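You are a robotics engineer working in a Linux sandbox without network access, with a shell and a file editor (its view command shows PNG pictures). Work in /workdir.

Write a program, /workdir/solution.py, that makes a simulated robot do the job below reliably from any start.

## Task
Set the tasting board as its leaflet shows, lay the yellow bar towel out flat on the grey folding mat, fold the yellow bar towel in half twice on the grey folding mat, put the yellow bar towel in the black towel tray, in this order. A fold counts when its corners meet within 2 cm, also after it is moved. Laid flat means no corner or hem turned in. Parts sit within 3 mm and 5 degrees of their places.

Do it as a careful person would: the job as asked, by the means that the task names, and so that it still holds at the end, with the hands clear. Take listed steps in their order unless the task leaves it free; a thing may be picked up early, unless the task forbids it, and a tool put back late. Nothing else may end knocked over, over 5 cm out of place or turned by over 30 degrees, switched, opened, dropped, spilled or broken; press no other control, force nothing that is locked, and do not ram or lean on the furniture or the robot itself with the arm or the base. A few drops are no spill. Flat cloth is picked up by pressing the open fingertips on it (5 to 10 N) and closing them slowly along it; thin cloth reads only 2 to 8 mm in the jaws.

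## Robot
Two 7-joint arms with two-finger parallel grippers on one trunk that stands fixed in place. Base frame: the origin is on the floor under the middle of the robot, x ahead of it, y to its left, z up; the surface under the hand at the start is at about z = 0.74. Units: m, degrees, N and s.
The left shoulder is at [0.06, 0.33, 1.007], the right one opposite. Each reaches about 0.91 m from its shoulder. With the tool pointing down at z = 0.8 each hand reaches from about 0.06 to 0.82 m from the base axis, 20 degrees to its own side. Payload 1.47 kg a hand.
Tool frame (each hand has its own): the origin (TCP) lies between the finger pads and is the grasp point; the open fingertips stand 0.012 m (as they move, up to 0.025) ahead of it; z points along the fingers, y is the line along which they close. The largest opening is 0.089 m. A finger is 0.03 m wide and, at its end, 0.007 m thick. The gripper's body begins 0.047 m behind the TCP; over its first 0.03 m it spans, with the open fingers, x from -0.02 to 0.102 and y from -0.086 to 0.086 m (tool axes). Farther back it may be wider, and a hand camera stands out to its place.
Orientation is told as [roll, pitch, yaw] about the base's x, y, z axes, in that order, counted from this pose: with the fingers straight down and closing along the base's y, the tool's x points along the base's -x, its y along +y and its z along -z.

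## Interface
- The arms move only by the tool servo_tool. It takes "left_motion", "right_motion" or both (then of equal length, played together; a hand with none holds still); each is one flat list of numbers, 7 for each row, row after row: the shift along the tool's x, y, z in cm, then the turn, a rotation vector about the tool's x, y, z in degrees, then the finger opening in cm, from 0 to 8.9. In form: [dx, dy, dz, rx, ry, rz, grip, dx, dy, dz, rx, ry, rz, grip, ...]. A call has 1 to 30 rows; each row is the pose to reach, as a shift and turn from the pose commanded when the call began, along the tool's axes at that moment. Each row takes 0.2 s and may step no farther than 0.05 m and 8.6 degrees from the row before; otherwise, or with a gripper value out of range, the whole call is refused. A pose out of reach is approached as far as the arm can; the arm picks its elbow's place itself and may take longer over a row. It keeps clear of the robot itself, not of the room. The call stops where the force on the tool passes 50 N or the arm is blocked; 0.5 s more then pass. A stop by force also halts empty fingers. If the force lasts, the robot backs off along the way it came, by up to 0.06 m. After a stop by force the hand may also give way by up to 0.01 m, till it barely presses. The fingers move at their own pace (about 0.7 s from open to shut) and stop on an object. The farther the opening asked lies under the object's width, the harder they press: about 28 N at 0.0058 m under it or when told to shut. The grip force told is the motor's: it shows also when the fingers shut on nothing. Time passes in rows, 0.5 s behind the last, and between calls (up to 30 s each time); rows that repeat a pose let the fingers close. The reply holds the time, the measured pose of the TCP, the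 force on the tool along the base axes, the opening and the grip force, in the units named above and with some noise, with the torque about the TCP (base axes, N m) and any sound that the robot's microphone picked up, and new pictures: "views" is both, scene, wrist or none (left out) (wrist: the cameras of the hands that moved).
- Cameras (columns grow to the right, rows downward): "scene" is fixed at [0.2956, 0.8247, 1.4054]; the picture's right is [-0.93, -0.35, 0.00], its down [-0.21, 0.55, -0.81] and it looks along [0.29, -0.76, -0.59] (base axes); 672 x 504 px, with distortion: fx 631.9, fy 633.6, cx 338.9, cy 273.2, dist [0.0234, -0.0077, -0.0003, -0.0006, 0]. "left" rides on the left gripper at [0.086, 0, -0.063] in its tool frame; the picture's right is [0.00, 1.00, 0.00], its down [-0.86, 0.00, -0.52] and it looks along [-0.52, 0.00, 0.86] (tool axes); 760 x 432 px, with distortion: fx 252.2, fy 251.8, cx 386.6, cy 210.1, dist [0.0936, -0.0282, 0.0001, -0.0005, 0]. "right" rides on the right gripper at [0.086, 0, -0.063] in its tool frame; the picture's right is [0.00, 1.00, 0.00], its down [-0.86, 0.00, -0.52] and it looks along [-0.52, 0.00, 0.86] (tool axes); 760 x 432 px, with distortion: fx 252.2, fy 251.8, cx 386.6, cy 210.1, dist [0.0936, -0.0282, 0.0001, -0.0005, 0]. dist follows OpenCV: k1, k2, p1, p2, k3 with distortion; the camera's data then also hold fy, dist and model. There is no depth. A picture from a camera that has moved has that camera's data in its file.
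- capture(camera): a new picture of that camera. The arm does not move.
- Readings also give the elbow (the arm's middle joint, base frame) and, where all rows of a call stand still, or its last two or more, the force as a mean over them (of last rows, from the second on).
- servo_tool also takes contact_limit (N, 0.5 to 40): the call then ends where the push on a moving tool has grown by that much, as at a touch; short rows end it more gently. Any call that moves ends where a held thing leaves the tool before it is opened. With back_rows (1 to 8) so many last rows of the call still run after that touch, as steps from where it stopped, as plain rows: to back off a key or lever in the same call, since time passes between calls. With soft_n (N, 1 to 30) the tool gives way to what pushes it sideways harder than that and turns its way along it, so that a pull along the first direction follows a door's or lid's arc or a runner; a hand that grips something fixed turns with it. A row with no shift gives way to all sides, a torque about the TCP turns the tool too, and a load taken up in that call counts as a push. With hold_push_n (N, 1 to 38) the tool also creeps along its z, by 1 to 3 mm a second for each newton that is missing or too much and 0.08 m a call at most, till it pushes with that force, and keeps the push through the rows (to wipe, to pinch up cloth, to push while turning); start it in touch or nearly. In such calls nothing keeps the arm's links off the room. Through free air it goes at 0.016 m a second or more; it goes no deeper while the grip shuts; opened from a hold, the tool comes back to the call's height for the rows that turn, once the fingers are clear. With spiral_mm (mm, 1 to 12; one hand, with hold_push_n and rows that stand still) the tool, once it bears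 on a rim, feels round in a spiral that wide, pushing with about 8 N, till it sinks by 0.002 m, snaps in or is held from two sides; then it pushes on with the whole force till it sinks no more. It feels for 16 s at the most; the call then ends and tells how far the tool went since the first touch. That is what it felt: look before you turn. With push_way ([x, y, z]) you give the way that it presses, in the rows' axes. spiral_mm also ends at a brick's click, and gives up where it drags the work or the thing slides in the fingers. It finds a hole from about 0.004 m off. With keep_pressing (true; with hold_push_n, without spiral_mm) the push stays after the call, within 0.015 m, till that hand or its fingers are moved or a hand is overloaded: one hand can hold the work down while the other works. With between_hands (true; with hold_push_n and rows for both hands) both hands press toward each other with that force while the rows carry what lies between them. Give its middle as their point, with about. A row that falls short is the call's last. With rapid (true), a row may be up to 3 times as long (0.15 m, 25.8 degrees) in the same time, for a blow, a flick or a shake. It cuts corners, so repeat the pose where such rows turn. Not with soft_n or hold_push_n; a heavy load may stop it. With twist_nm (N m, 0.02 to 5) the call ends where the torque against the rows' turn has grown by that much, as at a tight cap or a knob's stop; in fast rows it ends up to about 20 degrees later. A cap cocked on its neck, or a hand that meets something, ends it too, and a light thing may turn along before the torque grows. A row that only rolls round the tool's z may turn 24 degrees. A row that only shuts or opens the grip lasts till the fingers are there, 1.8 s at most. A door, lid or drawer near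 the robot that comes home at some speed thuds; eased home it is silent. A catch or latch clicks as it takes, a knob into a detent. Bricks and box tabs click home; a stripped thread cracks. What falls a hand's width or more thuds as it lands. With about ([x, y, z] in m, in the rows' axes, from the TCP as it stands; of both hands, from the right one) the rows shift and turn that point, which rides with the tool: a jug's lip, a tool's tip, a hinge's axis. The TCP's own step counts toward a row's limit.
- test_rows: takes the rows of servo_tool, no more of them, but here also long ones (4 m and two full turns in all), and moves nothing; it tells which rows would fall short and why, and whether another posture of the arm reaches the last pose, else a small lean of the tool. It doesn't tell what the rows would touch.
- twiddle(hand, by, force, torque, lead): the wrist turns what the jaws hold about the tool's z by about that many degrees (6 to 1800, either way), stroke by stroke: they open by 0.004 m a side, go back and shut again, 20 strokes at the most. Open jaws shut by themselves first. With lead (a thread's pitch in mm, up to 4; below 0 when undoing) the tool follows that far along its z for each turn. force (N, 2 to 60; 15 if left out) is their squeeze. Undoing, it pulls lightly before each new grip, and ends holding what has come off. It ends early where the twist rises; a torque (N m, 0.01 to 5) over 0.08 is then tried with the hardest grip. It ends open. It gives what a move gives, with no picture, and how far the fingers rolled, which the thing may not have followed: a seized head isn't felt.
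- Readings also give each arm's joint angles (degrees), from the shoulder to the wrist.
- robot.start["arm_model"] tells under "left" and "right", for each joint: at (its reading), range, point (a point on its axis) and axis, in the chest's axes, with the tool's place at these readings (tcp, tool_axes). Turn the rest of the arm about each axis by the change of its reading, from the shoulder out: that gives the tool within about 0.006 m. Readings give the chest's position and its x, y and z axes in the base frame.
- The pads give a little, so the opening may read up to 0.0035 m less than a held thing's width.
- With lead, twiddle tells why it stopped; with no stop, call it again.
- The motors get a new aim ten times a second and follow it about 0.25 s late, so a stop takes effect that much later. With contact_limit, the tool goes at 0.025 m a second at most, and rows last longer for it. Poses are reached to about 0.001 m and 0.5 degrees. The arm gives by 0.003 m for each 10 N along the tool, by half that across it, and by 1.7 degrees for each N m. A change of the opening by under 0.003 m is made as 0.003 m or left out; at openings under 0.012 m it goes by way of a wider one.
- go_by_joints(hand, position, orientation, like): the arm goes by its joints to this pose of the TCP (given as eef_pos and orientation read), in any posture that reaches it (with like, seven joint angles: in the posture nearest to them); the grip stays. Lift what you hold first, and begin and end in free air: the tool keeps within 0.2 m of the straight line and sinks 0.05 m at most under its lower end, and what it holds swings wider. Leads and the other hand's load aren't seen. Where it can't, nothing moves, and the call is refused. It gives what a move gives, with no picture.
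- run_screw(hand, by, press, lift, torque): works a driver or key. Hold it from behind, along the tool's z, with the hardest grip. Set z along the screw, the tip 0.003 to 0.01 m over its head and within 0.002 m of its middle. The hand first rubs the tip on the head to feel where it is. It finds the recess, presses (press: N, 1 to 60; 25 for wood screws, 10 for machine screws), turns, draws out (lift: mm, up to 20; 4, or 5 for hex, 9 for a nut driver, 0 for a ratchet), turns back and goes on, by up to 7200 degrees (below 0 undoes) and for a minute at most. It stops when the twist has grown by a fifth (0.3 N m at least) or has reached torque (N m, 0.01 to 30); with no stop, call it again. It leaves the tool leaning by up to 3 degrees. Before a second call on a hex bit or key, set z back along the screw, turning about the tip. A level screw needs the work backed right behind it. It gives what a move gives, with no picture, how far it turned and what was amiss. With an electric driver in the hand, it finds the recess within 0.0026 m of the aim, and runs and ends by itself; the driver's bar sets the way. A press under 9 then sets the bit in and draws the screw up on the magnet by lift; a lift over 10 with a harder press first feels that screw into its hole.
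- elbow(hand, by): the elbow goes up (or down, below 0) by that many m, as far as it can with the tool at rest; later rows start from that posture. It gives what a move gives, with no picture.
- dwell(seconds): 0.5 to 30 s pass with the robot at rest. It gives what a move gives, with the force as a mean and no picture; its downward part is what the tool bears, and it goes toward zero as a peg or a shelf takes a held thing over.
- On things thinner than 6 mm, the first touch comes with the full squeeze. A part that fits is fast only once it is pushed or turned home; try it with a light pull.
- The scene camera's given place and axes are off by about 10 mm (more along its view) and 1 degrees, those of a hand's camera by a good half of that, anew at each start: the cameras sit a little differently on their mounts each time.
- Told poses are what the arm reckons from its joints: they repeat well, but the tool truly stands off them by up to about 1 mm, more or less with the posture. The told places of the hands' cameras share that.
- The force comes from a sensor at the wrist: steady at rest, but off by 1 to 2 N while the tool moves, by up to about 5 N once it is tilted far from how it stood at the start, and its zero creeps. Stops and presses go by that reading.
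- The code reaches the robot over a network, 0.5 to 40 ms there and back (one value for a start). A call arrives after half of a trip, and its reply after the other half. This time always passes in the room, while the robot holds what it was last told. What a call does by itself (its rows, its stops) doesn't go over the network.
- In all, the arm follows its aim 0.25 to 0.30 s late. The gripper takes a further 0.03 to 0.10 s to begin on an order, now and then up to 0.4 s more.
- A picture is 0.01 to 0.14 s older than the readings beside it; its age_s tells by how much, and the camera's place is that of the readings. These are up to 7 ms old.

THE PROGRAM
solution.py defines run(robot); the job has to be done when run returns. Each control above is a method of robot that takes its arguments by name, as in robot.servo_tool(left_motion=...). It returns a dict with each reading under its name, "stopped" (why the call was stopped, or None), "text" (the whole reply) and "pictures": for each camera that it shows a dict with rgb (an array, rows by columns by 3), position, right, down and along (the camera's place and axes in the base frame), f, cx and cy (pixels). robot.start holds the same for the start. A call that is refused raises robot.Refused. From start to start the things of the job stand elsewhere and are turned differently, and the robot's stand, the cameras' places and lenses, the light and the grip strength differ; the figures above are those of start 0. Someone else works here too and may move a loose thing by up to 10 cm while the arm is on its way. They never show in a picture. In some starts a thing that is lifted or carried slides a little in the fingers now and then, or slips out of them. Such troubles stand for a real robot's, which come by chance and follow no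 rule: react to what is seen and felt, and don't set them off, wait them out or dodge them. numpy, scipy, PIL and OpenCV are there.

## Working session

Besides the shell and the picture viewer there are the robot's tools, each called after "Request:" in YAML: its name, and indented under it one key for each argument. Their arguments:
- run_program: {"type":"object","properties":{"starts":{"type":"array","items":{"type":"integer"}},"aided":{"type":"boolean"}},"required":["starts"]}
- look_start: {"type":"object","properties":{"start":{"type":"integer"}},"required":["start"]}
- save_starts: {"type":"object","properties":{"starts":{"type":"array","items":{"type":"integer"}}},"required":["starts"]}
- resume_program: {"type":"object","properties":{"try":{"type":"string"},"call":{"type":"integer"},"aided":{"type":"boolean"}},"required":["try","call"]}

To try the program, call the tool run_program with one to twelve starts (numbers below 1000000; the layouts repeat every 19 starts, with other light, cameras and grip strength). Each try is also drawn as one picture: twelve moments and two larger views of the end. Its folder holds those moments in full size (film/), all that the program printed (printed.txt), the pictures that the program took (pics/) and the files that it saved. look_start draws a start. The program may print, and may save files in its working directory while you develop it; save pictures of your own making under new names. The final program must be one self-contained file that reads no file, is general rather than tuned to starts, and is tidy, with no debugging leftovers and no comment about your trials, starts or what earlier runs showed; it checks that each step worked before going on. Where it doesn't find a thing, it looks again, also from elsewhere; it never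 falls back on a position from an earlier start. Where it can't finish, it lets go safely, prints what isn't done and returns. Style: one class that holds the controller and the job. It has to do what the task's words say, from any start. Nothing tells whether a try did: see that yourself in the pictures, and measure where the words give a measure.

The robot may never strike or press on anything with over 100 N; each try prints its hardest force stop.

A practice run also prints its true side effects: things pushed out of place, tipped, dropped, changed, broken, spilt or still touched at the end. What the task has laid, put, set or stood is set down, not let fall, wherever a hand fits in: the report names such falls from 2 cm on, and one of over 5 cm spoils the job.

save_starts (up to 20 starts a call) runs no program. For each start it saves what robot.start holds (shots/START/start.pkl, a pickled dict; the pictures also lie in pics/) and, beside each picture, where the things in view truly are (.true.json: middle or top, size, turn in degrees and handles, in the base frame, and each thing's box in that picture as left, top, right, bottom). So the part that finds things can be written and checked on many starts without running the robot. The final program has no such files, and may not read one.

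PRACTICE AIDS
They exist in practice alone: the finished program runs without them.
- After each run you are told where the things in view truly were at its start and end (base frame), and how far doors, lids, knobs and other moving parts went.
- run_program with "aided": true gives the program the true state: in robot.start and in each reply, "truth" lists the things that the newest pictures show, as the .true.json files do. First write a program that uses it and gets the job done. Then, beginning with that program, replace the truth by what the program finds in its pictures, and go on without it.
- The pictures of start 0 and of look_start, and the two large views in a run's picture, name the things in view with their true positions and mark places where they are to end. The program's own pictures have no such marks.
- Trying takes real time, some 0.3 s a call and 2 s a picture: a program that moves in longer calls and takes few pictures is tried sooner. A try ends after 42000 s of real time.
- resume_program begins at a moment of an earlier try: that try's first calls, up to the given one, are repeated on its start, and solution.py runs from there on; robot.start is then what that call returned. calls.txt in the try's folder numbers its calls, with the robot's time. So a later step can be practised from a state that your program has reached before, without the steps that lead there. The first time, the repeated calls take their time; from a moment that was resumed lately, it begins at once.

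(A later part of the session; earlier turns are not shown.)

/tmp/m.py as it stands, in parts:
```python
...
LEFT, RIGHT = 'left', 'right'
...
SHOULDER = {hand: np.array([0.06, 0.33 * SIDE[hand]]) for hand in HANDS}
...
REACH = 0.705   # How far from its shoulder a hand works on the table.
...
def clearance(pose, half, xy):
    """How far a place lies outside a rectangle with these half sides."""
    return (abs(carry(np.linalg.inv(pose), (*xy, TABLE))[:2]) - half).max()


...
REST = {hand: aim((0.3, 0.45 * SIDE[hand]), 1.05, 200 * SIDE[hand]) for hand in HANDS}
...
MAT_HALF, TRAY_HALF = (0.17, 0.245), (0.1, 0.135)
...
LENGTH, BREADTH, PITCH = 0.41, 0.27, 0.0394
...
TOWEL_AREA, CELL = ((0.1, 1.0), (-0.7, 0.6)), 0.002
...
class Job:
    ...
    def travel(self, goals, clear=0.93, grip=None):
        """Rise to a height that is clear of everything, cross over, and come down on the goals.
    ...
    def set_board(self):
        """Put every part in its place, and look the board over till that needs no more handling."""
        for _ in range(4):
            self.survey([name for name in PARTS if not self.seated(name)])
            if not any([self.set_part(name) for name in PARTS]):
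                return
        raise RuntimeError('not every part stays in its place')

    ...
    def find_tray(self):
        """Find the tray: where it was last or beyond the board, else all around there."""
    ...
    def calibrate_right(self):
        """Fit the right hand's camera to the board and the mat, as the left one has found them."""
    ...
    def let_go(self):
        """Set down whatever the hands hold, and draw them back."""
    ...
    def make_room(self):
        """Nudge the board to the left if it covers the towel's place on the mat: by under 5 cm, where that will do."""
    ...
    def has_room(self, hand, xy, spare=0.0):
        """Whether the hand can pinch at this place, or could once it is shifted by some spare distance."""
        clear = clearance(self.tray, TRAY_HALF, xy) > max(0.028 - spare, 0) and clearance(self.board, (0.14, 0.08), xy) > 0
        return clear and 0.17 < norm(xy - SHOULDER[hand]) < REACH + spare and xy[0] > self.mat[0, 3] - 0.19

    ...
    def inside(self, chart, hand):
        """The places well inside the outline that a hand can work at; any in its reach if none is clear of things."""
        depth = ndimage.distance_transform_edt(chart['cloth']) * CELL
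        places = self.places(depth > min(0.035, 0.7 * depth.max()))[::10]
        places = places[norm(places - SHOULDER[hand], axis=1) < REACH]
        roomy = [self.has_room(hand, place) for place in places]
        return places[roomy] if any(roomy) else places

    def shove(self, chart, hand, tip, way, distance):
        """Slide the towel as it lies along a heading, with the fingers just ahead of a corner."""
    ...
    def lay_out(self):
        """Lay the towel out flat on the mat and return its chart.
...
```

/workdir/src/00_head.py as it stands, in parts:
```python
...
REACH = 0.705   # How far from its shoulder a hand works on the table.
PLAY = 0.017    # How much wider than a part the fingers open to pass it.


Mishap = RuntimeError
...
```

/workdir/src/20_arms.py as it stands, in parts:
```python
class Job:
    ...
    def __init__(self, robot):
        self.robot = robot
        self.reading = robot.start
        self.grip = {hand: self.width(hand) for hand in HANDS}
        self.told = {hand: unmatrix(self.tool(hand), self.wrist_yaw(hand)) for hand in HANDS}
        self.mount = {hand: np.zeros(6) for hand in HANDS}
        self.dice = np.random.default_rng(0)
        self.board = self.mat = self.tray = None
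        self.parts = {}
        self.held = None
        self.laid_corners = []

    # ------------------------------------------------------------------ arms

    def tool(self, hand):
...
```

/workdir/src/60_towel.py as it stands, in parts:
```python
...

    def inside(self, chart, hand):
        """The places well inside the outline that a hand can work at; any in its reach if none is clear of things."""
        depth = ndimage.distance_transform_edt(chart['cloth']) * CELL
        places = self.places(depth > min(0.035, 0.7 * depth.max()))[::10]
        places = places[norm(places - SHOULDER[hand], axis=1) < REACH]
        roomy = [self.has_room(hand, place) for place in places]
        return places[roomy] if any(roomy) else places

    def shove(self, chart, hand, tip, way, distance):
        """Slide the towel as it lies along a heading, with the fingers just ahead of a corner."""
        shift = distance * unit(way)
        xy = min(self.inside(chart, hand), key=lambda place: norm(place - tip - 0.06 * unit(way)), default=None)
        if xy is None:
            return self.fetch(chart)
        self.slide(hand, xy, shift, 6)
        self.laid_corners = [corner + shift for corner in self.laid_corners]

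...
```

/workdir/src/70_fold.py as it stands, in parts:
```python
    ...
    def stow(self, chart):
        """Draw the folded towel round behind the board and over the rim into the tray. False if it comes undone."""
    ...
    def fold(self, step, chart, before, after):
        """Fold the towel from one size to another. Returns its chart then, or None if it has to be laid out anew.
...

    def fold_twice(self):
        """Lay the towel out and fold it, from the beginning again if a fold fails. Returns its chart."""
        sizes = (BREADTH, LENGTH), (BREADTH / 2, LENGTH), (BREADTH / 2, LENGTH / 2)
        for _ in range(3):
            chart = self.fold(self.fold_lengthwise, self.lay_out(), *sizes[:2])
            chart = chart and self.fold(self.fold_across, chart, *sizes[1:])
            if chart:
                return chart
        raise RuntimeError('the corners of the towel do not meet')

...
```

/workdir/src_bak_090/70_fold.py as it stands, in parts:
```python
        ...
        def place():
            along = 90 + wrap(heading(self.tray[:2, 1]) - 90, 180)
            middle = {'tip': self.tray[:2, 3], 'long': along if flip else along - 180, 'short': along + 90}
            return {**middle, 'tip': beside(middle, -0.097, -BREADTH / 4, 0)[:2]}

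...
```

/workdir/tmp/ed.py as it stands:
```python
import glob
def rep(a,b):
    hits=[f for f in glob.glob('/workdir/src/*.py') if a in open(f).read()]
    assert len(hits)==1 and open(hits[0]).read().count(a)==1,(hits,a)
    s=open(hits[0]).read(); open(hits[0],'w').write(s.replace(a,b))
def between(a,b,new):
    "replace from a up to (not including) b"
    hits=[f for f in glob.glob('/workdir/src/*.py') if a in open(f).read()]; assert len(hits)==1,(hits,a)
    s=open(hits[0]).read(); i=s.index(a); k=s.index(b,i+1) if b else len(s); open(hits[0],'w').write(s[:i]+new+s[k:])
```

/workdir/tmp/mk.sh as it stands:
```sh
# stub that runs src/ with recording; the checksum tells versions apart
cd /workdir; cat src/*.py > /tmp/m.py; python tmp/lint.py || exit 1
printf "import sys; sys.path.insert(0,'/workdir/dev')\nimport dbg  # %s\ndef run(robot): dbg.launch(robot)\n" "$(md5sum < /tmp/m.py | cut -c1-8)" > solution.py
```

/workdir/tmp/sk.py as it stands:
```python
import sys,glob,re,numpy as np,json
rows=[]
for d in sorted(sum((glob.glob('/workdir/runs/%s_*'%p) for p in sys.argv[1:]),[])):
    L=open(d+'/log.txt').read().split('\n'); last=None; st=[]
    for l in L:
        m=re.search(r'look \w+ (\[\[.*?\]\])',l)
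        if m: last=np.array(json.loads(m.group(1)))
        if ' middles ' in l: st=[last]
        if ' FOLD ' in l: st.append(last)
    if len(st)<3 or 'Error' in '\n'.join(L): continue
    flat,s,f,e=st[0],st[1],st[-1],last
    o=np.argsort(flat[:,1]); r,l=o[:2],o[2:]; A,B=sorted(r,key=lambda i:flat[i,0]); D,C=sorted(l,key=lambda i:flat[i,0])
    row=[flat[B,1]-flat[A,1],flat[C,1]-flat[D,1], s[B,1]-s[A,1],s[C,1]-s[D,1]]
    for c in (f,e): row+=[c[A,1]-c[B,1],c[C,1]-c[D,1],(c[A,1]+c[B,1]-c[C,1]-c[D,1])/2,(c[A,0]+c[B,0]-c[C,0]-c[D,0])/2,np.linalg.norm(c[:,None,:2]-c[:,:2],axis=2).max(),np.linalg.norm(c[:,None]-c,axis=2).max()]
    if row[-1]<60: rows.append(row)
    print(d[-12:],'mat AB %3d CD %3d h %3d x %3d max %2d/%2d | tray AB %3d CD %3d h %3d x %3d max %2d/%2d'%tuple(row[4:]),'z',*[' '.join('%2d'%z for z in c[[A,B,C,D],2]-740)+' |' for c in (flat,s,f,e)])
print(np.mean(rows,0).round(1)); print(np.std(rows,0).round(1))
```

```bash
cd /workdir/tmp && python - <<'E'
from ed import *
between('    def fold_twice(self',None,'''    def put_towel_away(self):
        """Lay the towel out, fold it twice and stow it; from the beginning again if a fold does not hold."""
        sizes = (BREADTH, LENGTH), (BREADTH / 2, LENGTH), (BREADTH / 2, LENGTH / 2)
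        for _ in range(3):
            self.undone = STEPS[1:]
            chart = self.lay_out()
            self.undone = STEPS[2:]
            chart = self.fold(self.fold_lengthwise, chart, *sizes[:2])
            chart = chart and self.fold(self.fold_across, chart, *sizes[1:])
            if chart:
                self.undone = STEPS[3:]
                if self.stow(chart):
                    return
        self.undone = STEPS[2:]
        raise RuntimeError('the corners of the towel do not meet')

    def run(self):
        try:
            self.travel({RIGHT: REST[RIGHT]})
            self.set_board()
            self.undone = STEPS[1:]
            self.make_room()
            self.find_tray()
            self.calibrate_right()
            self.put_towel_away()
            self.undone = STEPS[:1]
            self.set_board()    # Checks the board again, and puts back what has left its place.
            self.travel(REST)
        except (RuntimeError, self.robot.Refused) as error:
            print(f'Not done: {", ".join(self.undone)} ({error}).')
            with contextlib.suppress(self.robot.Refused):
                self.let_go()
''')
rep("PLAY = 0.017    # How much wider than a part the fingers open to pass it.\n","PLAY = 0.017    # How much wider than a part the fingers open to pass it.\nSTEPS = 'set the tasting board', 'lay the towel out', 'fold the towel twice', 'put the towel in the tray'\n")
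rep("        self.laid_corners = []\n\n","        self.laid_corners = []\n        self.undone = STEPS\n\n")
between('    def inside(self','    def shove(','''    def inside(self, chart, hand):
        """The places well inside the outline that a hand can work at: those with room around them, if there are any."""
        depth = ndimage.distance_transform_edt(chart['cloth']) * CELL
        places = [place for place in self.places(depth > min(0.035, 0.7 * depth.max()))[::10]
                  if norm(place - SHOULDER[hand]) < REACH and abs(clearance(self.tray, TRAY_HALF, place)) > 0.045]
        return [place for place in places if self.has_room(hand, place)] or places

''')
E
cd ..; sh tmp/mk.sh; grep -n 'def stow' -A32 src/70_fold.py; cat tmp/st3.py
```

```text
210:    def stow(self, chart):
211-        """Draw the folded towel round behind the board and over the rim into the tray. False if it comes undone."""
212-        way = 90
213-        for tries in itertools.count():
214-            middle, size, turn = cv2.minAreaRect(chart['rim'].astype(np.float32))
215-            self.note('in tray', 'size', np.sort(size) * 1000, chart['area'] * 1e4)
216-            if min(size) > BREADTH / 2 + 0.033 or not -0.017 < max(size) - LENGTH / 2 < 0.027:
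217-                return False
218-            self.find_tray()
219-            if max(clearance(self.tray, TRAY_HALF, place) for place in chart['rim']) < 0:
220-                return True
221-            if tries == 5:
222-                raise RuntimeError('the towel is not in the tray')
223-            way += wrap(turn + 90 * (size[1] > size[0]) - way, 180)
224-            hem = middle + max(size) / 2 * unit(way)
225-            try:
226-                if self.tray[1, 3] - middle[1] < 0.04:
227-                    self.slide(LEFT, vec(*middle), self.tray[:2, 3] - middle, 4)
228-                else:
229-                    self.take_hems(hem, way)
230-                    way = self.tow(way, self.course(hem - NIP * unit(way)))
231-                    self.set_hems(way)
232-                    middle = self.told[LEFT][:2] - 0.06 * unit(way)
233-            except Mishap as error:
234-                self.note('mishap', error)
235-                self.let_go()
236-            chart = self.see_towel(vec(*middle), 0.012)
237-
238-    def course(self, start):
239-        """The (x, y, height) knots that lead the hand from a place round the board's end and along the tray."""
240-        along = unit(90 + wrap(heading(self.tray[:2, 1]) - 90, 180))
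241-        lane = [(*self.tray[:2, 3] + (0.005, 0) + mark * along, up) for mark, up in (
242-            (-0.25, 0.03), (-0.19, 0.06), (-0.1, 0.06), (-0.02, 0.035), (0.118 - NIP, 0.02))]
import sys,re,glob,ast,numpy as np
# folded and stowed corner distances of a batch
def d(l):
    c=np.array(ast.literal_eval(re.search(r'\[\[.*\]\]',l).group(0)),float)
    return '%2d/%2d z%s'%(np.linalg.norm(c[:,None]-c,axis=2).max(),np.linalg.norm((c[:,None]-c)[...,:2],axis=2).max(),','.join('%d'%z for z in c[:,2]-740))
for r in sorted(glob.glob('runs/%s*'%sys.argv[1])):
    L=open(r+'/log.txt').read().split('\n'); out=[]; last=None
    for l in L:
        if ' look ' in l and '[[' in l: last=l
        if ' FOLD ' in l and last: out.append('F'+last.split()[0]+(' '+d(last) if 'open 0.2' in last or 'open 0.3' in last else ''))
        if ' hems ' in l: out.append('w%.1f'%float(l.split()[-1]))
        if 'mishap' in l or 'PRINT' in l or 'Error' in l: out.append('!'+l.split('mishap')[-1][:45])
        if 'in tray' in l: out.append('size'+re.sub(r'\.\d+','',l.split('size')[1]).replace('  ',' '))
    print(r[5:],'|'.join(out),'END',last.split()[0] if last else '',d(last) if last else '')
```

Request:
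run_program:
  starts: [451,457,460,461,462,463,464,465,466,468,469,473]
  aided: true

```text
start 451: the program ran to its end; ended at 646 s after 332 calls; force stops 0; side effects: none; picture: runs/148_start451/film.png
truly, at the start (base frame, m): tasting board middle [0.489, 0.162, 0.752], turned -85.0 degrees; orange tasting cup middle [0.283, 0.397, 0.766], turned -84.0 degrees; orange name sign middle [0.321, 0.263, 0.78], turned 1.0 degrees; green tasting cup middle [0.29, 0.081, 0.766], turned 174.0 degrees; green name sign middle [0.362, 0.133, 0.78], turned 158.0 degrees; purple tasting cup middle [0.359, 0.21, 0.766], turned 85.0 degrees; purple name sign middle [0.273, 0.32, 0.78], turned -104.0 degrees; cocoa shaker middle [0.353, 0.076, 0.769], turned -56.0 degrees; yellow bar towel middle [0.676, -0.088, 0.744], its own corners [[0.638, 0.101, 0.741], [0.703, -0.044, 0.743], [0.692, -0.173, 0.743], [0.632, 0.033, 0.742]], 44% lying open; grey folding mat top [0.42, -0.2, 0.74], turned 90.0 degrees; black towel tray inside top [0.67, 0.255, 0.744], turned 90.0 degrees; black towel tray middle [0.67, 0.255, 0.752], turned -90.0 degrees
truly, at the end (base frame, m): tasting board middle [0.489, 0.162, 0.752], turned -85.0 degrees; orange tasting cup middle [0.462, 0.248, 0.778], turned 171.0 degrees; orange name sign middle [0.517, 0.253, 0.789], turned -85.0 degrees; green tasting cup middle [0.469, 0.182, 0.778], turned 140.0 degrees; green name sign middle [0.524, 0.188, 0.789], turned 95.0 degrees; purple tasting cup middle [0.475, 0.117, 0.778], turned 19.0 degrees; purple name sign middle [0.53, 0.121, 0.789], turned 95.0 degrees; cocoa shaker middle [0.526, 0.059, 0.781], turned -100.0 degrees; yellow bar towel middle [0.68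, 0.256, 0.75], its own corners [[0.726, 0.362, 0.748], [0.727, 0.359, 0.746], [0.733, 0.357, 0.745], [0.735, 0.353, 0.745]], 26% lying open; grey folding mat top [0.42, -0.2, 0.74], turned 90.0 degrees; black towel tray inside top [0.67, 0.255, 0.744], turned 90.0 degrees; orange t-shirt middle [0.41, -0.605, 0.749], its own corners (two of the hem, then the upper outer ends) [[0.438, -0.589, 0.748], [0.516, -0.511, 0.755], [0.49, -0.829, 0.741], [0.511, -0.538, 0.748]], the middle of its top edge [0.534, -0.574, 0.742], 46% lying open; short post middle [0.525, 0.725, 0.779], turned 90.0 degrees

start 457: the program ran to its end; ended at 682 s after 352 calls; force stops 0; side effects: none; picture: runs/148_start457/film.png
truly, at the start (base frame, m): tasting board middle [0.486, 0.126, 0.752], turned -95.0 degrees; orange tasting cup middle [0.372, 0.125, 0.766], turned 72.0 degrees; orange name sign middle [0.267, 0.203, 0.78], turned -82.0 degrees; green tasting cup middle [0.36, 0.413, 0.766], turned -180.0 degrees; green name sign middle [0.286, 0.272, 0.78], turned -74.0 degrees; purple tasting cup middle [0.36, 0.227, 0.766], turned 176.0 degrees; purple name sign middle [0.366, 0.337, 0.78], turned 46.0 degrees; cocoa shaker middle [0.277, 0.09, 0.769], turned 9.0 degrees; yellow bar towel middle [0.683, -0.1, 0.744], its own corners [[0.646, 0.089, 0.741], [0.708, -0.055, 0.743], [0.695, -0.186, 0.744], [0.64, 0.023, 0.742]], 44% lying open; grey folding mat top [0.42, -0.2, 0.74], turned 90.0 degrees; black towel tray inside top [0.67, 0.255, 0.744], turned 90.0 degrees; black towel tray middle [0.67, 0.255, 0.752], turned -90.0 degrees
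truly, at the end (base frame, m): tasting board middle [0.484, 0.15, 0.752], turned -94.0 degrees; orange tasting cup middle [0.472, 0.239, 0.778], turned 8.0 degrees; orange name sign middle [0.527, 0.236, 0.789], turned -94.0 degrees; green tasting cup middle [0.468, 0.173, 0.778], turned 66.0 degrees; green name sign middle [0.522, 0.17, 0.789], turned -94.0 degrees; purple tasting cup middle [0.463, 0.108, 0.778], turned 103.0 degrees; purple name sign middle [0.518, 0.104, 0.789], turned -94.0 degrees; cocoa shaker middle [0.505, 0.043, 0.781], turned -35.0 degrees; yellow bar towel middle [0.67, 0.256, 0.75], its own corners [[0.737, 0.352, 0.747], [0.737, 0.345, 0.745], [0.738, 0.339, 0.748], [0.737, 0.336, 0.745]], 26% lying open; grey folding mat top [0.42, -0.2, 0.74], turned 90.0 degrees; black towel tray inside top [0.67, 0.255, 0.744], turned 90.0 degrees; orange t-shirt middle [0.41, -0.605, 0.749], its own corners (two of the hem, then the upper outer ends) [[0.438, -0.59, 0.748], [0.516, -0.511, 0.755], [0.49, -0.83, 0.741], [0.511, -0.538, 0.748]], the middle of its top edge [0.534, -0.575, 0.742], 46% lying open

start 460: the program ran to its end; ended at 1339 s after 673 calls; force stops 0; side effects: none; picture: runs/148_start460/film.png
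truly, at the start (base frame, m): tasting board middle [0.545, 0.254, 0.752], turned -91.0 degrees; orange tasting cup middle [0.428, 0.137, 0.766], turned 104.0 degrees; orange name sign middle [0.338, 0.277, 0.78], turned -70.0 degrees; green tasting cup middle [0.415, 0.376, 0.766], turned -69.0 degrees; green name sign middle [0.43, 0.064, 0.78], turned -18.0 degrees; purple tasting cup middle [0.448, 0.215, 0.766], turned 86.0 degrees; purple name sign middle [0.389, 0.292, 0.78], turned 67.0 degrees; cocoa shaker middle [0.351, 0.099, 0.769], turned -8.0 degrees; yellow bar towel middle [0.739, -0.107, 0.744], its own corners [[0.697, 0.081, 0.741], [0.76, -0.061, 0.743], [0.753, -0.193, 0.744], [0.694, 0.014, 0.742]], 44% lying open; grey folding mat top [0.47, -0.2, 0.74], turned 90.0 degrees; black towel tray inside top [0.72, 0.255, 0.744], turned 90.0 degrees; black towel tray middle [0.72, 0.255, 0.752], turned -90.0 degrees
truly, at the end (base frame, m): tasting board middle [0.545, 0.254, 0.752], turned -91.0 degrees; orange tasting cup middle [0.528, 0.342, 0.778], turned -156.0 degrees; green tasting cup middle [0.527, 0.277, 0.778], turned -169.0 degrees; purple tasting cup middle [0.526, 0.211, 0.778], turned 15.0 degrees; purple name sign middle [0.581, 0.21, 0.789], turned -91.0 degrees; cocoa shaker middle [0.572, 0.148, 0.781], turned -58.0 degrees; yellow bar towel middle [0.48, -0.183, 0.742], its own corners [[0.596, 0.042, 0.741], [0.334, -0.036, 0.741], [0.361, -0.393, 0.75], [0.608, -0.345, 0.741]], 97% lying open; grey folding mat top [0.47, -0.2, 0.74], turned 90.0 degrees; orange t-shirt middle [0.46, -0.605, 0.749], its own corners (two of the hem, then the upper outer ends) [[0.488, -0.59, 0.748], [0.566, -0.511, 0.755], [0.54, -0.83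, 0.741], [0.561, -0.538, 0.748]], the middle of its top edge [0.584, -0.575, 0.742], 46% lying open
Not done: lay the towel out, fold the towel twice, put the towel in the tray (the towel does not lie flat).

start 461: the program ran to its end; ended at 676 s after 357 calls; force stops 0; side effects: none; picture: runs/148_start461/film.png
truly, at the start (base frame, m): tasting board middle [0.421, 0.146, 0.752], turned -84.0 degrees; orange tasting cup middle [0.258, 0.206, 0.766], turned 91.0 degrees; orange name sign middle [0.282, 0.427, 0.78], turned -8.0 degrees; green tasting cup middle [0.234, 0.364, 0.766], turned -144.0 degrees; green name sign middle [0.314, 0.289, 0.78], turned 112.0 degrees; purple tasting cup middle [0.261, 0.136, 0.766], turned 3.0 degrees; purple name sign middle [0.318, 0.133, 0.78], turned -104.0 degrees; cocoa shaker middle [0.342, 0.428, 0.769], turned -96.0 degrees; yellow bar towel middle [0.634, -0.071, 0.744], its own corners [[0.592, 0.116, 0.741], [0.657, -0.024, 0.743], [0.652, -0.153, 0.743], [0.588, 0.05, 0.742]], 44% lying open; grey folding mat top [0.37, -0.15, 0.74], turned 90.0 degrees; black towel tray inside top [0.62, 0.305, 0.744], turned 90.0 degrees; black towel tray middle [0.62, 0.305, 0.752], turned -90.0 degrees
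truly, at the end (base frame, m): tasting board middle [0.41, 0.179, 0.752], turned -83.0 degrees; orange tasting cup middle [0.381, 0.263, 0.778], turned 69.0 degrees; orange name sign middle [0.436, 0.271, 0.789], turned -83.0 degrees; green tasting cup middle [0.389, 0.198, 0.778], turned 124.0 degrees; green name sign middle [0.444, 0.205, 0.789], turned 97.0 degrees; purple tasting cup middle [0.398, 0.133, 0.778], turned -38.0 degrees; purple name sign middle [0.452, 0.14, 0.789], turned -83.0 degrees; cocoa shaker middle [0.451, 0.077, 0.781], turned 155.0 degrees; yellow bar towel middle [0.618, 0.294, 0.75], its own corners [[0.687, 0.383, 0.756], [0.69, 0.372, 0.75], [0.689, 0.384, 0.747], [0.687, 0.384, 0.745]], 25% lying open; grey folding mat top [0.37, -0.15, 0.74], turned 90.0 degrees; black towel tray inside top [0.62, 0.305, 0.744], turned 90.0 degrees; orange t-shirt middle [0.36, -0.555, 0.749], its own corners (two of the hem, then the upper outer ends) [[0.388, -0.539, 0.748], [0.466, -0.461, 0.755], [0.44, -0.779, 0.741], [0.461, -0.488, 0.748]], the middle of its top edge [0.484, -0.524, 0.742], 46% lying open

start 462: the program ran to its end; ended at 603 s after 327 calls; force stops 0; side effects: none; picture: runs/148_start462/film.png
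truly, at the start (base frame, m): tasting board middle [0.515, 0.138, 0.752], turned -86.0 degrees; orange tasting cup middle [0.405, 0.16, 0.766], turned 90.0 degrees; orange name sign middle [0.317, 0.201, 0.78], turned 88.0 degrees; green tasting cup middle [0.399, 0.271, 0.766], turned 36.0 degrees; green name sign middle [0.315, 0.119, 0.78], turned -28.0 degrees; purple tasting cup middle [0.337, 0.366, 0.766], turned 32.0 degrees; purple name sign middle [0.382, 0.072, 0.78], turned 135.0 degrees; cocoa shaker middle [0.328, 0.055, 0.769], turned 174.0 degrees; yellow bar towel middle [0.711, -0.095, 0.744], its own corners [[0.67, 0.093, 0.741], [0.736, -0.049, 0.743], [0.727, -0.177, 0.743], [0.666, 0.026, 0.742]], 44% lying open; grey folding mat top [0.47, -0.2, 0.74], turned 90.0 degrees; black towel tray inside top [0.72, 0.255, 0.744], turned 90.0 degrees; black towel tray middle [0.72, 0.255, 0.752], turned -90.0 degrees
truly, at the end (base frame, m): tasting board middle [0.515, 0.138, 0.752], turned -86.0 degrees; orange tasting cup middle [0.491, 0.225, 0.778], turned 37.0 degrees; orange name sign middle [0.546, 0.23, 0.789], turned 94.0 degrees; green tasting cup middle [0.495, 0.16, 0.778], turned -38.0 degrees; green name sign middle [0.55, 0.164, 0.789], turned -86.0 degrees; purple tasting cup middle [0.501, 0.094, 0.778], turned -63.0 degrees; purple name sign middle [0.555, 0.098, 0.789], turned 94.0 degrees; cocoa shaker middle [0.55, 0.035, 0.781], turned 138.0 degrees; yellow bar towel middle [0.724, 0.252, 0.75], its own corners [[0.784, 0.354, 0.759], [0.79, 0.345, 0.752], [0.784, 0.347, 0.754], [0.777, 0.344, 0.745]], 26% lying open; grey folding mat top [0.47, -0.2, 0.74], turned 90.0 degrees; black towel tray inside top [0.72, 0.255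, 0.744], turned 90.0 degrees; orange t-shirt middle [0.46, -0.605, 0.749], its own corners (two of the hem, then the upper outer ends) [[0.488, -0.589, 0.748], [0.566, -0.511, 0.755], [0.54, -0.829, 0.741], [0.561, -0.538, 0.748]], the middle of its top edge [0.584, -0.574, 0.742], 46% lying open

start 463: the program ran to its end; ended at 607 s after 321 calls; force stops 0; side effects: none; picture: runs/148_start463/film.png
truly, at the start (base frame, m): tasting board middle [0.421, 0.279, 0.752], turned -91.0 degrees; orange tasting cup middle [0.309, 0.239, 0.766], turned 108.0 degrees; orange name sign middle [0.333, 0.335, 0.78], turned -93.0 degrees; green tasting cup middle [0.313, 0.411, 0.766], turned 69.0 degrees; green name sign middle [0.232, 0.25, 0.78], turned 50.0 degrees; purple tasting cup middle [0.257, 0.324, 0.766], turned 100.0 degrees; purple name sign middle [0.232, 0.141, 0.78], turned 171.0 degrees; cocoa shaker middle [0.306, 0.131, 0.769], turned -51.0 degrees; yellow bar towel middle [0.601, -0.068, 0.744], its own corners [[0.566, 0.121, 0.741], [0.628, -0.02, 0.743], [0.617, -0.151, 0.744], [0.56, 0.054, 0.742]], 44% lying open; grey folding mat top [0.37, -0.15, 0.74], turned 90.0 degrees; black towel tray inside top [0.62, 0.305, 0.744], turned 90.0 degrees; black towel tray middle [0.62, 0.305, 0.752], turned -90.0 degrees
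truly, at the end (base frame, m): tasting board middle [0.421, 0.279, 0.752], turned -91.0 degrees; orange tasting cup middle [0.404, 0.368, 0.778], turned -143.0 degrees; orange name sign middle [0.458, 0.367, 0.789], turned -91.0 degrees; green tasting cup middle [0.403, 0.302, 0.778], turned -42.0 degrees; green name sign middle [0.458, 0.301, 0.789], turned -90.0 degrees; purple tasting cup middle [0.402, 0.236, 0.778], turned 10.0 degrees; purple name sign middle [0.457, 0.236, 0.789], turned 89.0 degrees; cocoa shaker middle [0.447, 0.174, 0.781], turned -102.0 degrees; yellow bar towel middle [0.625, 0.318, 0.751], its own corners [[0.683, 0.407, 0.759], [0.678, 0.412, 0.759], [0.686, 0.411, 0.747], [0.691, 0.405, 0.746]], 25% lying open; grey folding mat top [0.37, -0.15, 0.74], turned 90.0 degrees; black towel tray inside top [0.62, 0.305, 0.744], turned 90.0 degrees; orange t-shirt middle [0.36, -0.555, 0.749], its own corners (two of the hem, then the upper outer ends) [[0.388, -0.54, 0.748], [0.466, -0.461, 0.755], [0.44, -0.78, 0.741], [0.461, -0.488, 0.748]], the middle of its top edge [0.484, -0.525, 0.742], 46% lying open

start 464: the program ran to its end; ended at 680 s after 359 calls; force stops 0; side effects: none; picture: runs/148_start464/film.png
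truly, at the start (base frame, m): tasting board middle [0.465, 0.11, 0.752], turned 91.0 degrees; orange tasting cup middle [0.345, 0.154, 0.766], turned 91.0 degrees; orange name sign middle [0.254, 0.303, 0.78], turned 66.0 degrees; green tasting cup middle [0.35, 0.36, 0.766], turned 62.0 degrees; green name sign middle [0.287, 0.183, 0.78], turned -108.0 degrees; purple tasting cup middle [0.352, 0.242, 0.766], turned 69.0 degrees; purple name sign middle [0.3, 0.071, 0.78], turned -131.0 degrees; cocoa shaker middle [0.363, 0.087, 0.769], turned 92.0 degrees; yellow bar towel middle [0.706, -0.099, 0.744], its own corners [[0.659, 0.087, 0.741], [0.73, -0.049, 0.743], [0.726, -0.18, 0.743], [0.657, 0.02, 0.742]], 44% lying open; grey folding mat top [0.42, -0.2, 0.74], turned 90.0 degrees; black towel tray inside top [0.67, 0.255, 0.744], turned 90.0 degrees; black towel tray middle [0.67, 0.255, 0.752], turned -90.0 degrees
truly, at the end (base frame, m): tasting board middle [0.469, 0.151, 0.752], turned 87.0 degrees; orange tasting cup middle [0.483, 0.063, 0.778], turned 37.0 degrees; orange name sign middle [0.429, 0.065, 0.789], turned -93.0 degrees; green tasting cup middle [0.485, 0.128, 0.778], turned -42.0 degrees; green name sign middle [0.431, 0.131, 0.789], turned -92.0 degrees; purple tasting cup middle [0.488, 0.193, 0.778], turned -4.0 degrees; purple name sign middle [0.434, 0.196, 0.789], turned -93.0 degrees; cocoa shaker middle [0.445, 0.258, 0.781], turned 19.0 degrees; yellow bar towel middle [0.67, 0.248, 0.75], its own corners [[0.736, 0.352, 0.748], [0.739, 0.341, 0.751], [0.734, 0.341, 0.746], [0.732, 0.337, 0.745]], 27% lying open; grey folding mat top [0.42, -0.2, 0.74], turned 90.0 degrees; black towel tray inside top [0.67, 0.255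, 0.744], turned 90.0 degrees; orange t-shirt middle [0.41, -0.605, 0.749], its own corners (two of the hem, then the upper outer ends) [[0.438, -0.589, 0.748], [0.516, -0.511, 0.755], [0.49, -0.829, 0.741], [0.511, -0.538, 0.748]], the middle of its top edge [0.534, -0.574, 0.742], 46% lying open; short post middle [0.525, 0.725, 0.779], turned 90.0 degrees

start 465: the program ran to its end; ended at 674 s after 357 calls; force stops 0; side effects: none; picture: runs/148_start465/film.png
truly, at the start (base frame, m): tasting board middle [0.518, 0.248, 0.752], turned -92.0 degrees; orange tasting cup middle [0.353, 0.201, 0.766], turned -138.0 degrees; orange name sign middle [0.346, 0.299, 0.78], turned -169.0 degrees; green tasting cup middle [0.313, 0.466, 0.766], turned -25.0 degrees; green name sign middle [0.413, 0.378, 0.78], turned 6.0 degrees; purple tasting cup middle [0.333, 0.362, 0.766], turned 90.0 degrees; purple name sign middle [0.432, 0.468, 0.78], turned -89.0 degrees; cocoa shaker middle [0.423, 0.198, 0.769], turned 157.0 degrees; yellow bar towel middle [0.701, -0.027, 0.744], its own corners [[0.671, 0.163, 0.741], [0.722, 0.019, 0.743], [0.711, -0.111, 0.744], [0.661, 0.096, 0.742]], 44% lying open; grey folding mat top [0.47, -0.1, 0.74], turned 90.0 degrees; black towel tray inside top [0.72, 0.355, 0.744], turned 90.0 degrees; black towel tray middle [0.72, 0.355, 0.752], turned -90.0 degrees
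truly, at the end (base frame, m): tasting board middle [0.518, 0.248, 0.752], turned -92.0 degrees; orange tasting cup middle [0.502, 0.337, 0.778], turned -15.0 degrees; orange name sign middle [0.557, 0.335, 0.789], turned -91.0 degrees; green tasting cup middle [0.5, 0.272, 0.778], turned -145.0 degrees; green name sign middle [0.554, 0.269, 0.789], turned -92.0 degrees; purple tasting cup middle [0.498, 0.206, 0.778], turned -12.0 degrees; purple name sign middle [0.552, 0.204, 0.789], turned -92.0 degrees; cocoa shaker middle [0.542, 0.142, 0.781], turned 81.0 degrees; yellow bar towel middle [0.72, 0.35, 0.751], its own corners [[0.788, 0.445, 0.761], [0.787, 0.439, 0.752], [0.783, 0.442, 0.746], [0.779, 0.44, 0.745]], 25% lying open; grey folding mat top [0.47, -0.1, 0.74], turned 90.0 degrees; black towel tray inside top [0.72, 0.355, 0.744], turned 90.0 degrees; orange t-shirt middle [0.46, -0.505, 0.749], its own corners (two of the hem, then the upper outer ends) [[0.488, -0.49, 0.748], [0.566, -0.411, 0.755], [0.54, -0.73, 0.741], [0.561, -0.438, 0.748]], the middle of its top edge [0.584, -0.475, 0.742], 46% lying open

start 466: the program ran to its end; ended at 1958 s after 975 calls; force stops 0; side effects: none; picture: runs/148_start466/film.png
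truly, at the start (base frame, m): tasting board middle [0.486, 0.293, 0.752], turned -89.0 degrees; orange tasting cup middle [0.341, 0.262, 0.766], turned 4.0 degrees; orange name sign middle [0.287, 0.498, 0.78], turned -151.0 degrees; green tasting cup middle [0.387, 0.455, 0.766], turned 87.0 degrees; green name sign middle [0.279, 0.342, 0.78], turned -30.0 degrees; purple tasting cup middle [0.381, 0.348, 0.766], turned 175.0 degrees; purple name sign middle [0.312, 0.405, 0.78], turned -96.0 degrees; cocoa shaker middle [0.356, 0.18, 0.769], turned -150.0 degrees; yellow bar towel middle [0.679, -0.006, 0.745], its own corners [[0.632, 0.179, 0.741], [0.7, 0.043, 0.743], [0.699, -0.086, 0.743], [0.629, 0.113, 0.742]], 43% lying open; grey folding mat top [0.42, -0.1, 0.74], turned 90.0 degrees; black towel tray inside top [0.67, 0.355, 0.744], turned 90.0 degrees; short post middle [0.525, 0.825, 0.779], turned 90.0 degrees
truly, at the end (base frame, m): tasting board middle [0.486, 0.293, 0.752], turned -89.0 degrees; orange tasting cup middle [0.466, 0.382, 0.778], turned 105.0 degrees; orange name sign middle [0.521, 0.383, 0.789], turned -89.0 degrees; green tasting cup middle [0.467, 0.316, 0.778], turned -21.0 degrees; green name sign middle [0.522, 0.316, 0.789], turned -88.0 degrees; purple tasting cup middle [0.468, 0.25, 0.778], turned 87.0 degrees; purple name sign middle [0.524, 0.251, 0.789], turned 91.0 degrees; cocoa shaker middle [0.516, 0.188, 0.781], turned 151.0 degrees; yellow bar towel middle [0.45, -0.149, 0.743], its own corners [[0.654, -0.302, 0.741], [0.642, -0.046, 0.764], [0.259, -0.047, 0.741], [0.275, -0.245, 0.756]], 93% lying open; grey folding mat top [0.42, -0.1, 0.74], turned 90.0 degrees; black towel tray inside top [0.67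, 0.357, 0.744], turned 90.0 degrees; orange t-shirt middle [0.41, -0.505, 0.749], its own corners (two of the hem, then the upper outer ends) [[0.438, -0.49, 0.748], [0.516, -0.411, 0.755], [0.49, -0.73, 0.741], [0.511, -0.438, 0.748]], the middle of its top edge [0.534, -0.475, 0.742], 46% lying open
Not done: lay the towel out, fold the towel twice, put the towel in the tray (the towel does not lie flat).

start 468: the program ran to its end; ended at 152 s after 44 calls; force stops 0; side effects: none; picture: runs/148_start468/film.png
truly, at the start (base frame, m): tasting board middle [0.417, 0.298, 0.752], turned -92.0 degrees; orange tasting cup middle [0.38, 0.106, 0.766], turned 64.0 degrees; orange name sign middle [0.211, 0.338, 0.78], turned 77.0 degrees; green tasting cup middle [0.287, 0.378, 0.766], turned 44.0 degrees; green name sign middle [0.229, 0.112, 0.78], turned 90.0 degrees; purple tasting cup middle [0.227, 0.197, 0.766], turned 23.0 degrees; purple name sign middle [0.309, 0.3, 0.78], turned -16.0 degrees; cocoa shaker middle [0.291, 0.116, 0.769], turned -162.0 degrees; yellow bar towel middle [0.608, -0.061, 0.744], its own corners [[0.593, 0.13, 0.741], [0.637, -0.019, 0.743], [0.611, -0.149, 0.744], [0.579, 0.064, 0.742]], 44% lying open; grey folding mat top [0.37, -0.15, 0.74], turned 90.0 degrees; black towel tray inside top [0.62, 0.305, 0.744], turned 90.0 degrees; black towel tray middle [0.62, 0.305, 0.752], turned -90.0 degrees; leaflet middle [0.884, 0.25, 0.873], turned -90.0 degrees
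truly, at the end (base frame, m): tasting board middle [0.417, 0.298, 0.752], turned -92.0 degrees; orange tasting cup middle [0.38, 0.106, 0.766], turned 64.0 degrees; orange name sign middle [0.211, 0.338, 0.78], turned 77.0 degrees; green tasting cup middle [0.287, 0.378, 0.766], turned 44.0 degrees; green name sign middle [0.229, 0.112, 0.78], turned 90.0 degrees; purple tasting cup middle [0.227, 0.197, 0.766], turned 23.0 degrees; purple name sign middle [0.309, 0.3, 0.78], turned -16.0 degrees; cocoa shaker middle [0.291, 0.116, 0.769], turned -162.0 degrees; yellow bar towel middle [0.608, -0.061, 0.744], its own corners [[0.593, 0.13, 0.741], [0.637, -0.019, 0.743], [0.611, -0.149, 0.744], [0.579, 0.064, 0.742]], 44% lying open; grey folding mat top [0.37, -0.15, 0.74], turned 90.0 degrees; black towel tray inside top [0.62, 0.305, 0.744], turned 90.0 degrees; orange t-shirt middle [0.36, -0.555, 0.749], its own corners (two of the hem, then the upper outer ends) [[0.388, -0.539, 0.748], [0.466, -0.461, 0.755], [0.44, -0.779, 0.741], [0.461, -0.488, 0.748]], the middle of its top edge [0.484, -0.524, 0.742], 46% lying open
Not done: set the tasting board, lay the towel out, fold the towel twice, put the towel in the tray (cannot find the green cup).

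start 469: the program ran to its end; ended at 636 s after 334 calls; force stops 0; side effects: none; picture: runs/148_start469/film.png
truly, at the start (base frame, m): tasting board middle [0.476, 0.223, 0.752], turned -79.0 degrees; orange tasting cup middle [0.277, 0.144, 0.766], turned -23.0 degrees; orange name sign middle [0.292, 0.4, 0.78], turned -146.0 degrees; green tasting cup middle [0.369, 0.414, 0.766], turned 51.0 degrees; green name sign middle [0.306, 0.223, 0.78], turned 56.0 degrees; purple tasting cup middle [0.354, 0.3, 0.766], turned 95.0 degrees; purple name sign middle [0.352, 0.133, 0.78], turned -29.0 degrees; cocoa shaker middle [0.522, 0.398, 0.769], turned -54.0 degrees; yellow bar towel middle [0.67, -0.105, 0.744], its own corners [[0.625, 0.082, 0.741], [0.694, -0.058, 0.743], [0.687, -0.19, 0.743], [0.621, 0.015, 0.742]], 44% lying open; grey folding mat top [0.42, -0.15, 0.74], turned 90.0 degrees; black towel tray inside top [0.67, 0.305, 0.744], turned 90.0 degrees; black towel tray middle [0.67, 0.305, 0.752], turned -90.0 degrees
truly, at the end (base frame, m): tasting board middle [0.476, 0.223, 0.752], turned -79.0 degrees; orange tasting cup middle [0.442, 0.307, 0.778], turned -62.0 degrees; orange name sign middle [0.496, 0.317, 0.789], turned 100.0 degrees; green tasting cup middle [0.454, 0.242, 0.778], turned -48.0 degrees; green name sign middle [0.508, 0.251, 0.789], turned -80.0 degrees; purple tasting cup middle [0.466, 0.177, 0.778], turned 26.0 degrees; purple name sign middle [0.52, 0.187, 0.789], turned -80.0 degrees; cocoa shaker middle [0.523, 0.124, 0.781], turned -145.0 degrees; yellow bar towel middle [0.674, 0.301, 0.749], its own corners [[0.739, 0.407, 0.754], [0.741, 0.395, 0.751], [0.735, 0.396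, 0.746], [0.734, 0.394, 0.745]], 27% lying open; grey folding mat top [0.42, -0.15, 0.74], turned 90.0 degrees; black towel tray inside top [0.67, 0.305, 0.744], turned 90.0 degrees; orange t-shirt middle [0.41, -0.555, 0.749], its own corners (two of the hem, then the upper outer ends) [[0.438, -0.539, 0.748], [0.516, -0.461, 0.755], [0.49, -0.779, 0.741], [0.511, -0.488, 0.748]], the middle of its top edge [0.534, -0.524, 0.742], 46% lying open

start 473: the program ran to its end; ended at 640 s after 335 calls; force stops 0; side effects: none; picture: runs/148_start473/film.png
truly, at the start (base frame, m): tasting board middle [0.494, 0.201, 0.752], turned -89.0 degrees; orange tasting cup middle [0.373, 0.084, 0.766], turned 74.0 degrees; orange name sign middle [0.268, 0.414, 0.78], turned 145.0 degrees; green tasting cup middle [0.394, 0.315, 0.766], turned 169.0 degrees; green name sign middle [0.389, 0.175, 0.78], turned 34.0 degrees; purple tasting cup middle [0.263, 0.284, 0.766], turned -74.0 degrees; purple name sign middle [0.354, 0.251, 0.78], turned 23.0 degrees; cocoa shaker middle [0.277, 0.12, 0.769], turned 57.0 degrees; yellow bar towel middle [0.683, -0.092, 0.744], its own corners [[0.646, 0.097, 0.741], [0.71, -0.046, 0.743], [0.698, -0.177, 0.743], [0.64, 0.03, 0.742]], 43% lying open; grey folding mat top [0.42, -0.2, 0.74], turned 90.0 degrees; black towel tray inside top [0.67, 0.255, 0.744], turned 90.0 degrees; black towel tray middle [0.67, 0.255, 0.752], turned -90.0 degrees
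truly, at the end (base frame, m): tasting board middle [0.494, 0.201, 0.752], turned -89.0 degrees; orange tasting cup middle [0.475, 0.289, 0.778], turned 25.0 degrees; orange name sign middle [0.529, 0.29, 0.789], turned 91.0 degrees; green tasting cup middle [0.476, 0.224, 0.778], turned 80.0 degrees; green name sign middle [0.53, 0.225, 0.789], turned -89.0 degrees; purple tasting cup middle [0.477, 0.158, 0.778], turned -153.0 degrees; purple name sign middle [0.531, 0.158, 0.789], turned -89.0 degrees; cocoa shaker middle [0.523, 0.097, 0.781], turned 10.0 degrees; yellow bar towel middle [0.676, 0.259, 0.75], its own corners [[0.742, 0.304, 0.752], [0.728, 0.359, 0.757], [0.734, 0.362, 0.746], [0.733, 0.359, 0.745]], 26% lying open; grey folding mat top [0.42, -0.2, 0.74], turned 90.0 degrees; black towel tray inside top [0.67, 0.255, 0.744], turned 90.0 degrees; orange t-shirt middle [0.41, -0.605, 0.749], its own corners (two of the hem, then the upper outer ends) [[0.438, -0.589, 0.748], [0.516, -0.511, 0.755], [0.49, -0.829, 0.741], [0.511, -0.538, 0.748]], the middle of its top edge [0.534, -0.574, 0.742], 46% lying open
```

```bash
cd /workdir; python tmp/st3.py 148 | cut -c10-330; python tmp/sk.py 148 | cut -c10-; cut -c1-200 runs/148_start468/log.txt | grep -v '^#' | head -20
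```

```text
451 F#272|F#302 17/12 z18,6,7,1|size [143 216] 285|w6.0|size [143 218] 283 END #331 13/12 z8,6,5,5
457 F#292|F#322 17/ 9 z16,1,3,1|size [143 209] 285|w10.5|size [149 207] 276 END #351 16/16 z7,5,8,5
460 F#424|F#454 26/26 z4,17,1,8|!PRINT Not done: lay the towel out, fold the t END #671 494/494 z1,1,10,1
461 F#296|F#326 16/12 z13,7,10,1|size [143 219 ] 288|w7.2|size [149 205] 272 END #356 13/12 z16,10,7,5
462 F#265|F#294 15/ 9 z20,18,18,7|size [145 213 ] 285|w6.8|size [146 210] 287 END #326 18/13 z19,12,14,5
463 F#260|F#290 12/ 9 z9,8,3,1|size [143 216] 283|w6.7|size [146. 206.] 278 END #320 19/14 z19,19,7,6
464 F#299|F#329 10/ 6 z9,8,5,1|size [145 217] 287|w7.1|size [145 212] 288 END #358 15/15 z8,11,6,5
465 F#294|F#324 11/ 5 z12,8,7,1|size [143 215] 284|w6.8|size [145 210] 283 END #355 19/10 z21,12,6,5
466 F#277|F#307  8/ 7 z9,9,8,7|size [145 216] 284|w9.6|size [179 342] 432|F#587|F#617 22/22 z13,8,15,10|size [147 215] 293|w10.8|size [148 236] 305|! a corner of the towel is missed|! a corner of the towel is missed|! a corner of the towel is missed|! a corner of the towel is missed|!PRINT Not done: lay the towel out, f
468 !PRINT Not done: set the tasting board, lay th END #42 279/279 z1,3,4,2
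469 F#274|F#304 13/ 8 z14,7,6,1|size [142 216] 281|w6.6|size [145 213] 288 END #333 16/13 z14,11,6,5
473 F#276|F#305 11/ 4 z12,8,4,1|size [142 214] 283|w6.0|size [144 215] 278 END #334 58/58 z12,17,6,5
451 mat AB   4 CD  -2 h  -3 x  -6 max 12/17 | tray AB   3 CD   4 h   5 x  -7 max 12/13 z  1  9  3  9 |  3 11 13  1 | 18  6  7  1 |  8  6  5  5 |
457 mat AB   2 CD   1 h   7 x  -3 max  9/17 | tray AB   7 CD   3 h  11 x   0 max 16/16 z  1 12  2  5 |  4 13 13  3 | 16  1  3  1 |  7  5  8  5 |
460 mat AB -21 CD  -6 h  10 x  -2 max 26/26 | tray AB -78 CD  48 h 372 x -19 max 494/494 z  8  3 14  2 |  8 12 17  1 | 17  4  8  1 |  1  1  1 10 |
461 mat AB   1 CD   0 h -11 x   1 max 12/16 | tray AB  11 CD   0 h  -6 x   0 max 12/13 z  4  9  2  8 |  1 11 13  1 | 13  7 10  1 | 16 10  7  5 |
462 mat AB   4 CD   2 h  -1 x   6 max  9/15 | tray AB   9 CD   3 h   4 x   6 max 13/18 z  1  9  1  9 |  3 11 20  8 | 20 18 18  7 | 19 12 14  5 |
463 mat AB   3 CD   0 h   5 x  -5 max  9/12 | tray AB  -5 CD   6 h   1 x  -8 max 14/19 z  1 10  4  1 |  4 12 19 12 |  9  8  3  1 | 19 19  7  6 |
464 mat AB   6 CD   4 h   1 x  -4 max  6/10 | tray AB  11 CD   4 h   7 x   4 max 15/15 z  2  9  2  6 |  4 11 12  1 |  9  8  5  1 |  8 11  6  5 |
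465 mat AB   4 CD   0 h  -3 x   0 max  5/11 | tray AB   6 CD   2 h   1 x   6 max 10/19 z  1 11  2  9 |  3 13 13  1 | 12  8  7  1 | 21 12  6  5 |
466 mat AB   1 CD   8 h -17 x   3 max 22/22 | tray AB 198 CD -256 h  28 x -381 max 470/470 z  1  7 12  9 |  6 10 17  8 | 15 10 13  8 |  1 16  1 24 |
469 mat AB   6 CD  -1 h   0 x  -1 max  8/13 | tray AB  12 CD   2 h   6 x   5 max 13/16 z  1 11  3  9 |  6 13 13  1 | 14  7  6  1 | 14 11  6  5 |
473 mat AB   3 CD  -1 h  -2 x   2 max  4/11 | tray AB -55 CD   3 h -29 x   1 max 58/58 z  1  9  2 10 |  4 11 12  1 | 12  8  4  1 | 12 17  6  5 |
3  7.6 -0.2  3.7  0.3 -0.7 -1.1  8.5 13.9 -0.1  3.   0.1  1.
2]
3  2.2  1.3  1.6  1.7  5.2  3.7  2.7  2.6 20.   1.6 11.3  5.3
5]
  t39 calibrate 0.982 [ 0.714  6.826 -0.81  -3.919  1.629 -3.63 ]
  t39 search green cup 0.377 [0.267 0.374 0.779] [0.983 0.179 0.044]
  t39 search purple cup 0.424 [0.204 0.194 0.779] [ 0.981  0.167 -0.103]
  t64 search green cup 0.334 [0.265 0.364 0.768] [ 0.771  0.635 -0.032]
  t64 search purple cup 0.303 [0.213 0.196 0.759] [0.972 0.097 0.214]
  t98 search green cup 0.296 [0.267 0.37  0.778] [ 0.886  0.458 -0.071]
  t98 search purple cup 0.458 [0.249 0.204 0.759] [-0.94  -0.233  0.248]
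  t132 search green cup 0.376 [0.312 0.362 0.768] [-0.803  0.588  0.099]
  t132 search purple cup 0.434 [0.246 0.217 0.769] [-0.728 -0.683 -0.047]
PRINT Not done: set the tasting board, lay the towel out, fold the towel twice, put the towel in the tray (cannot find the green cup).
```

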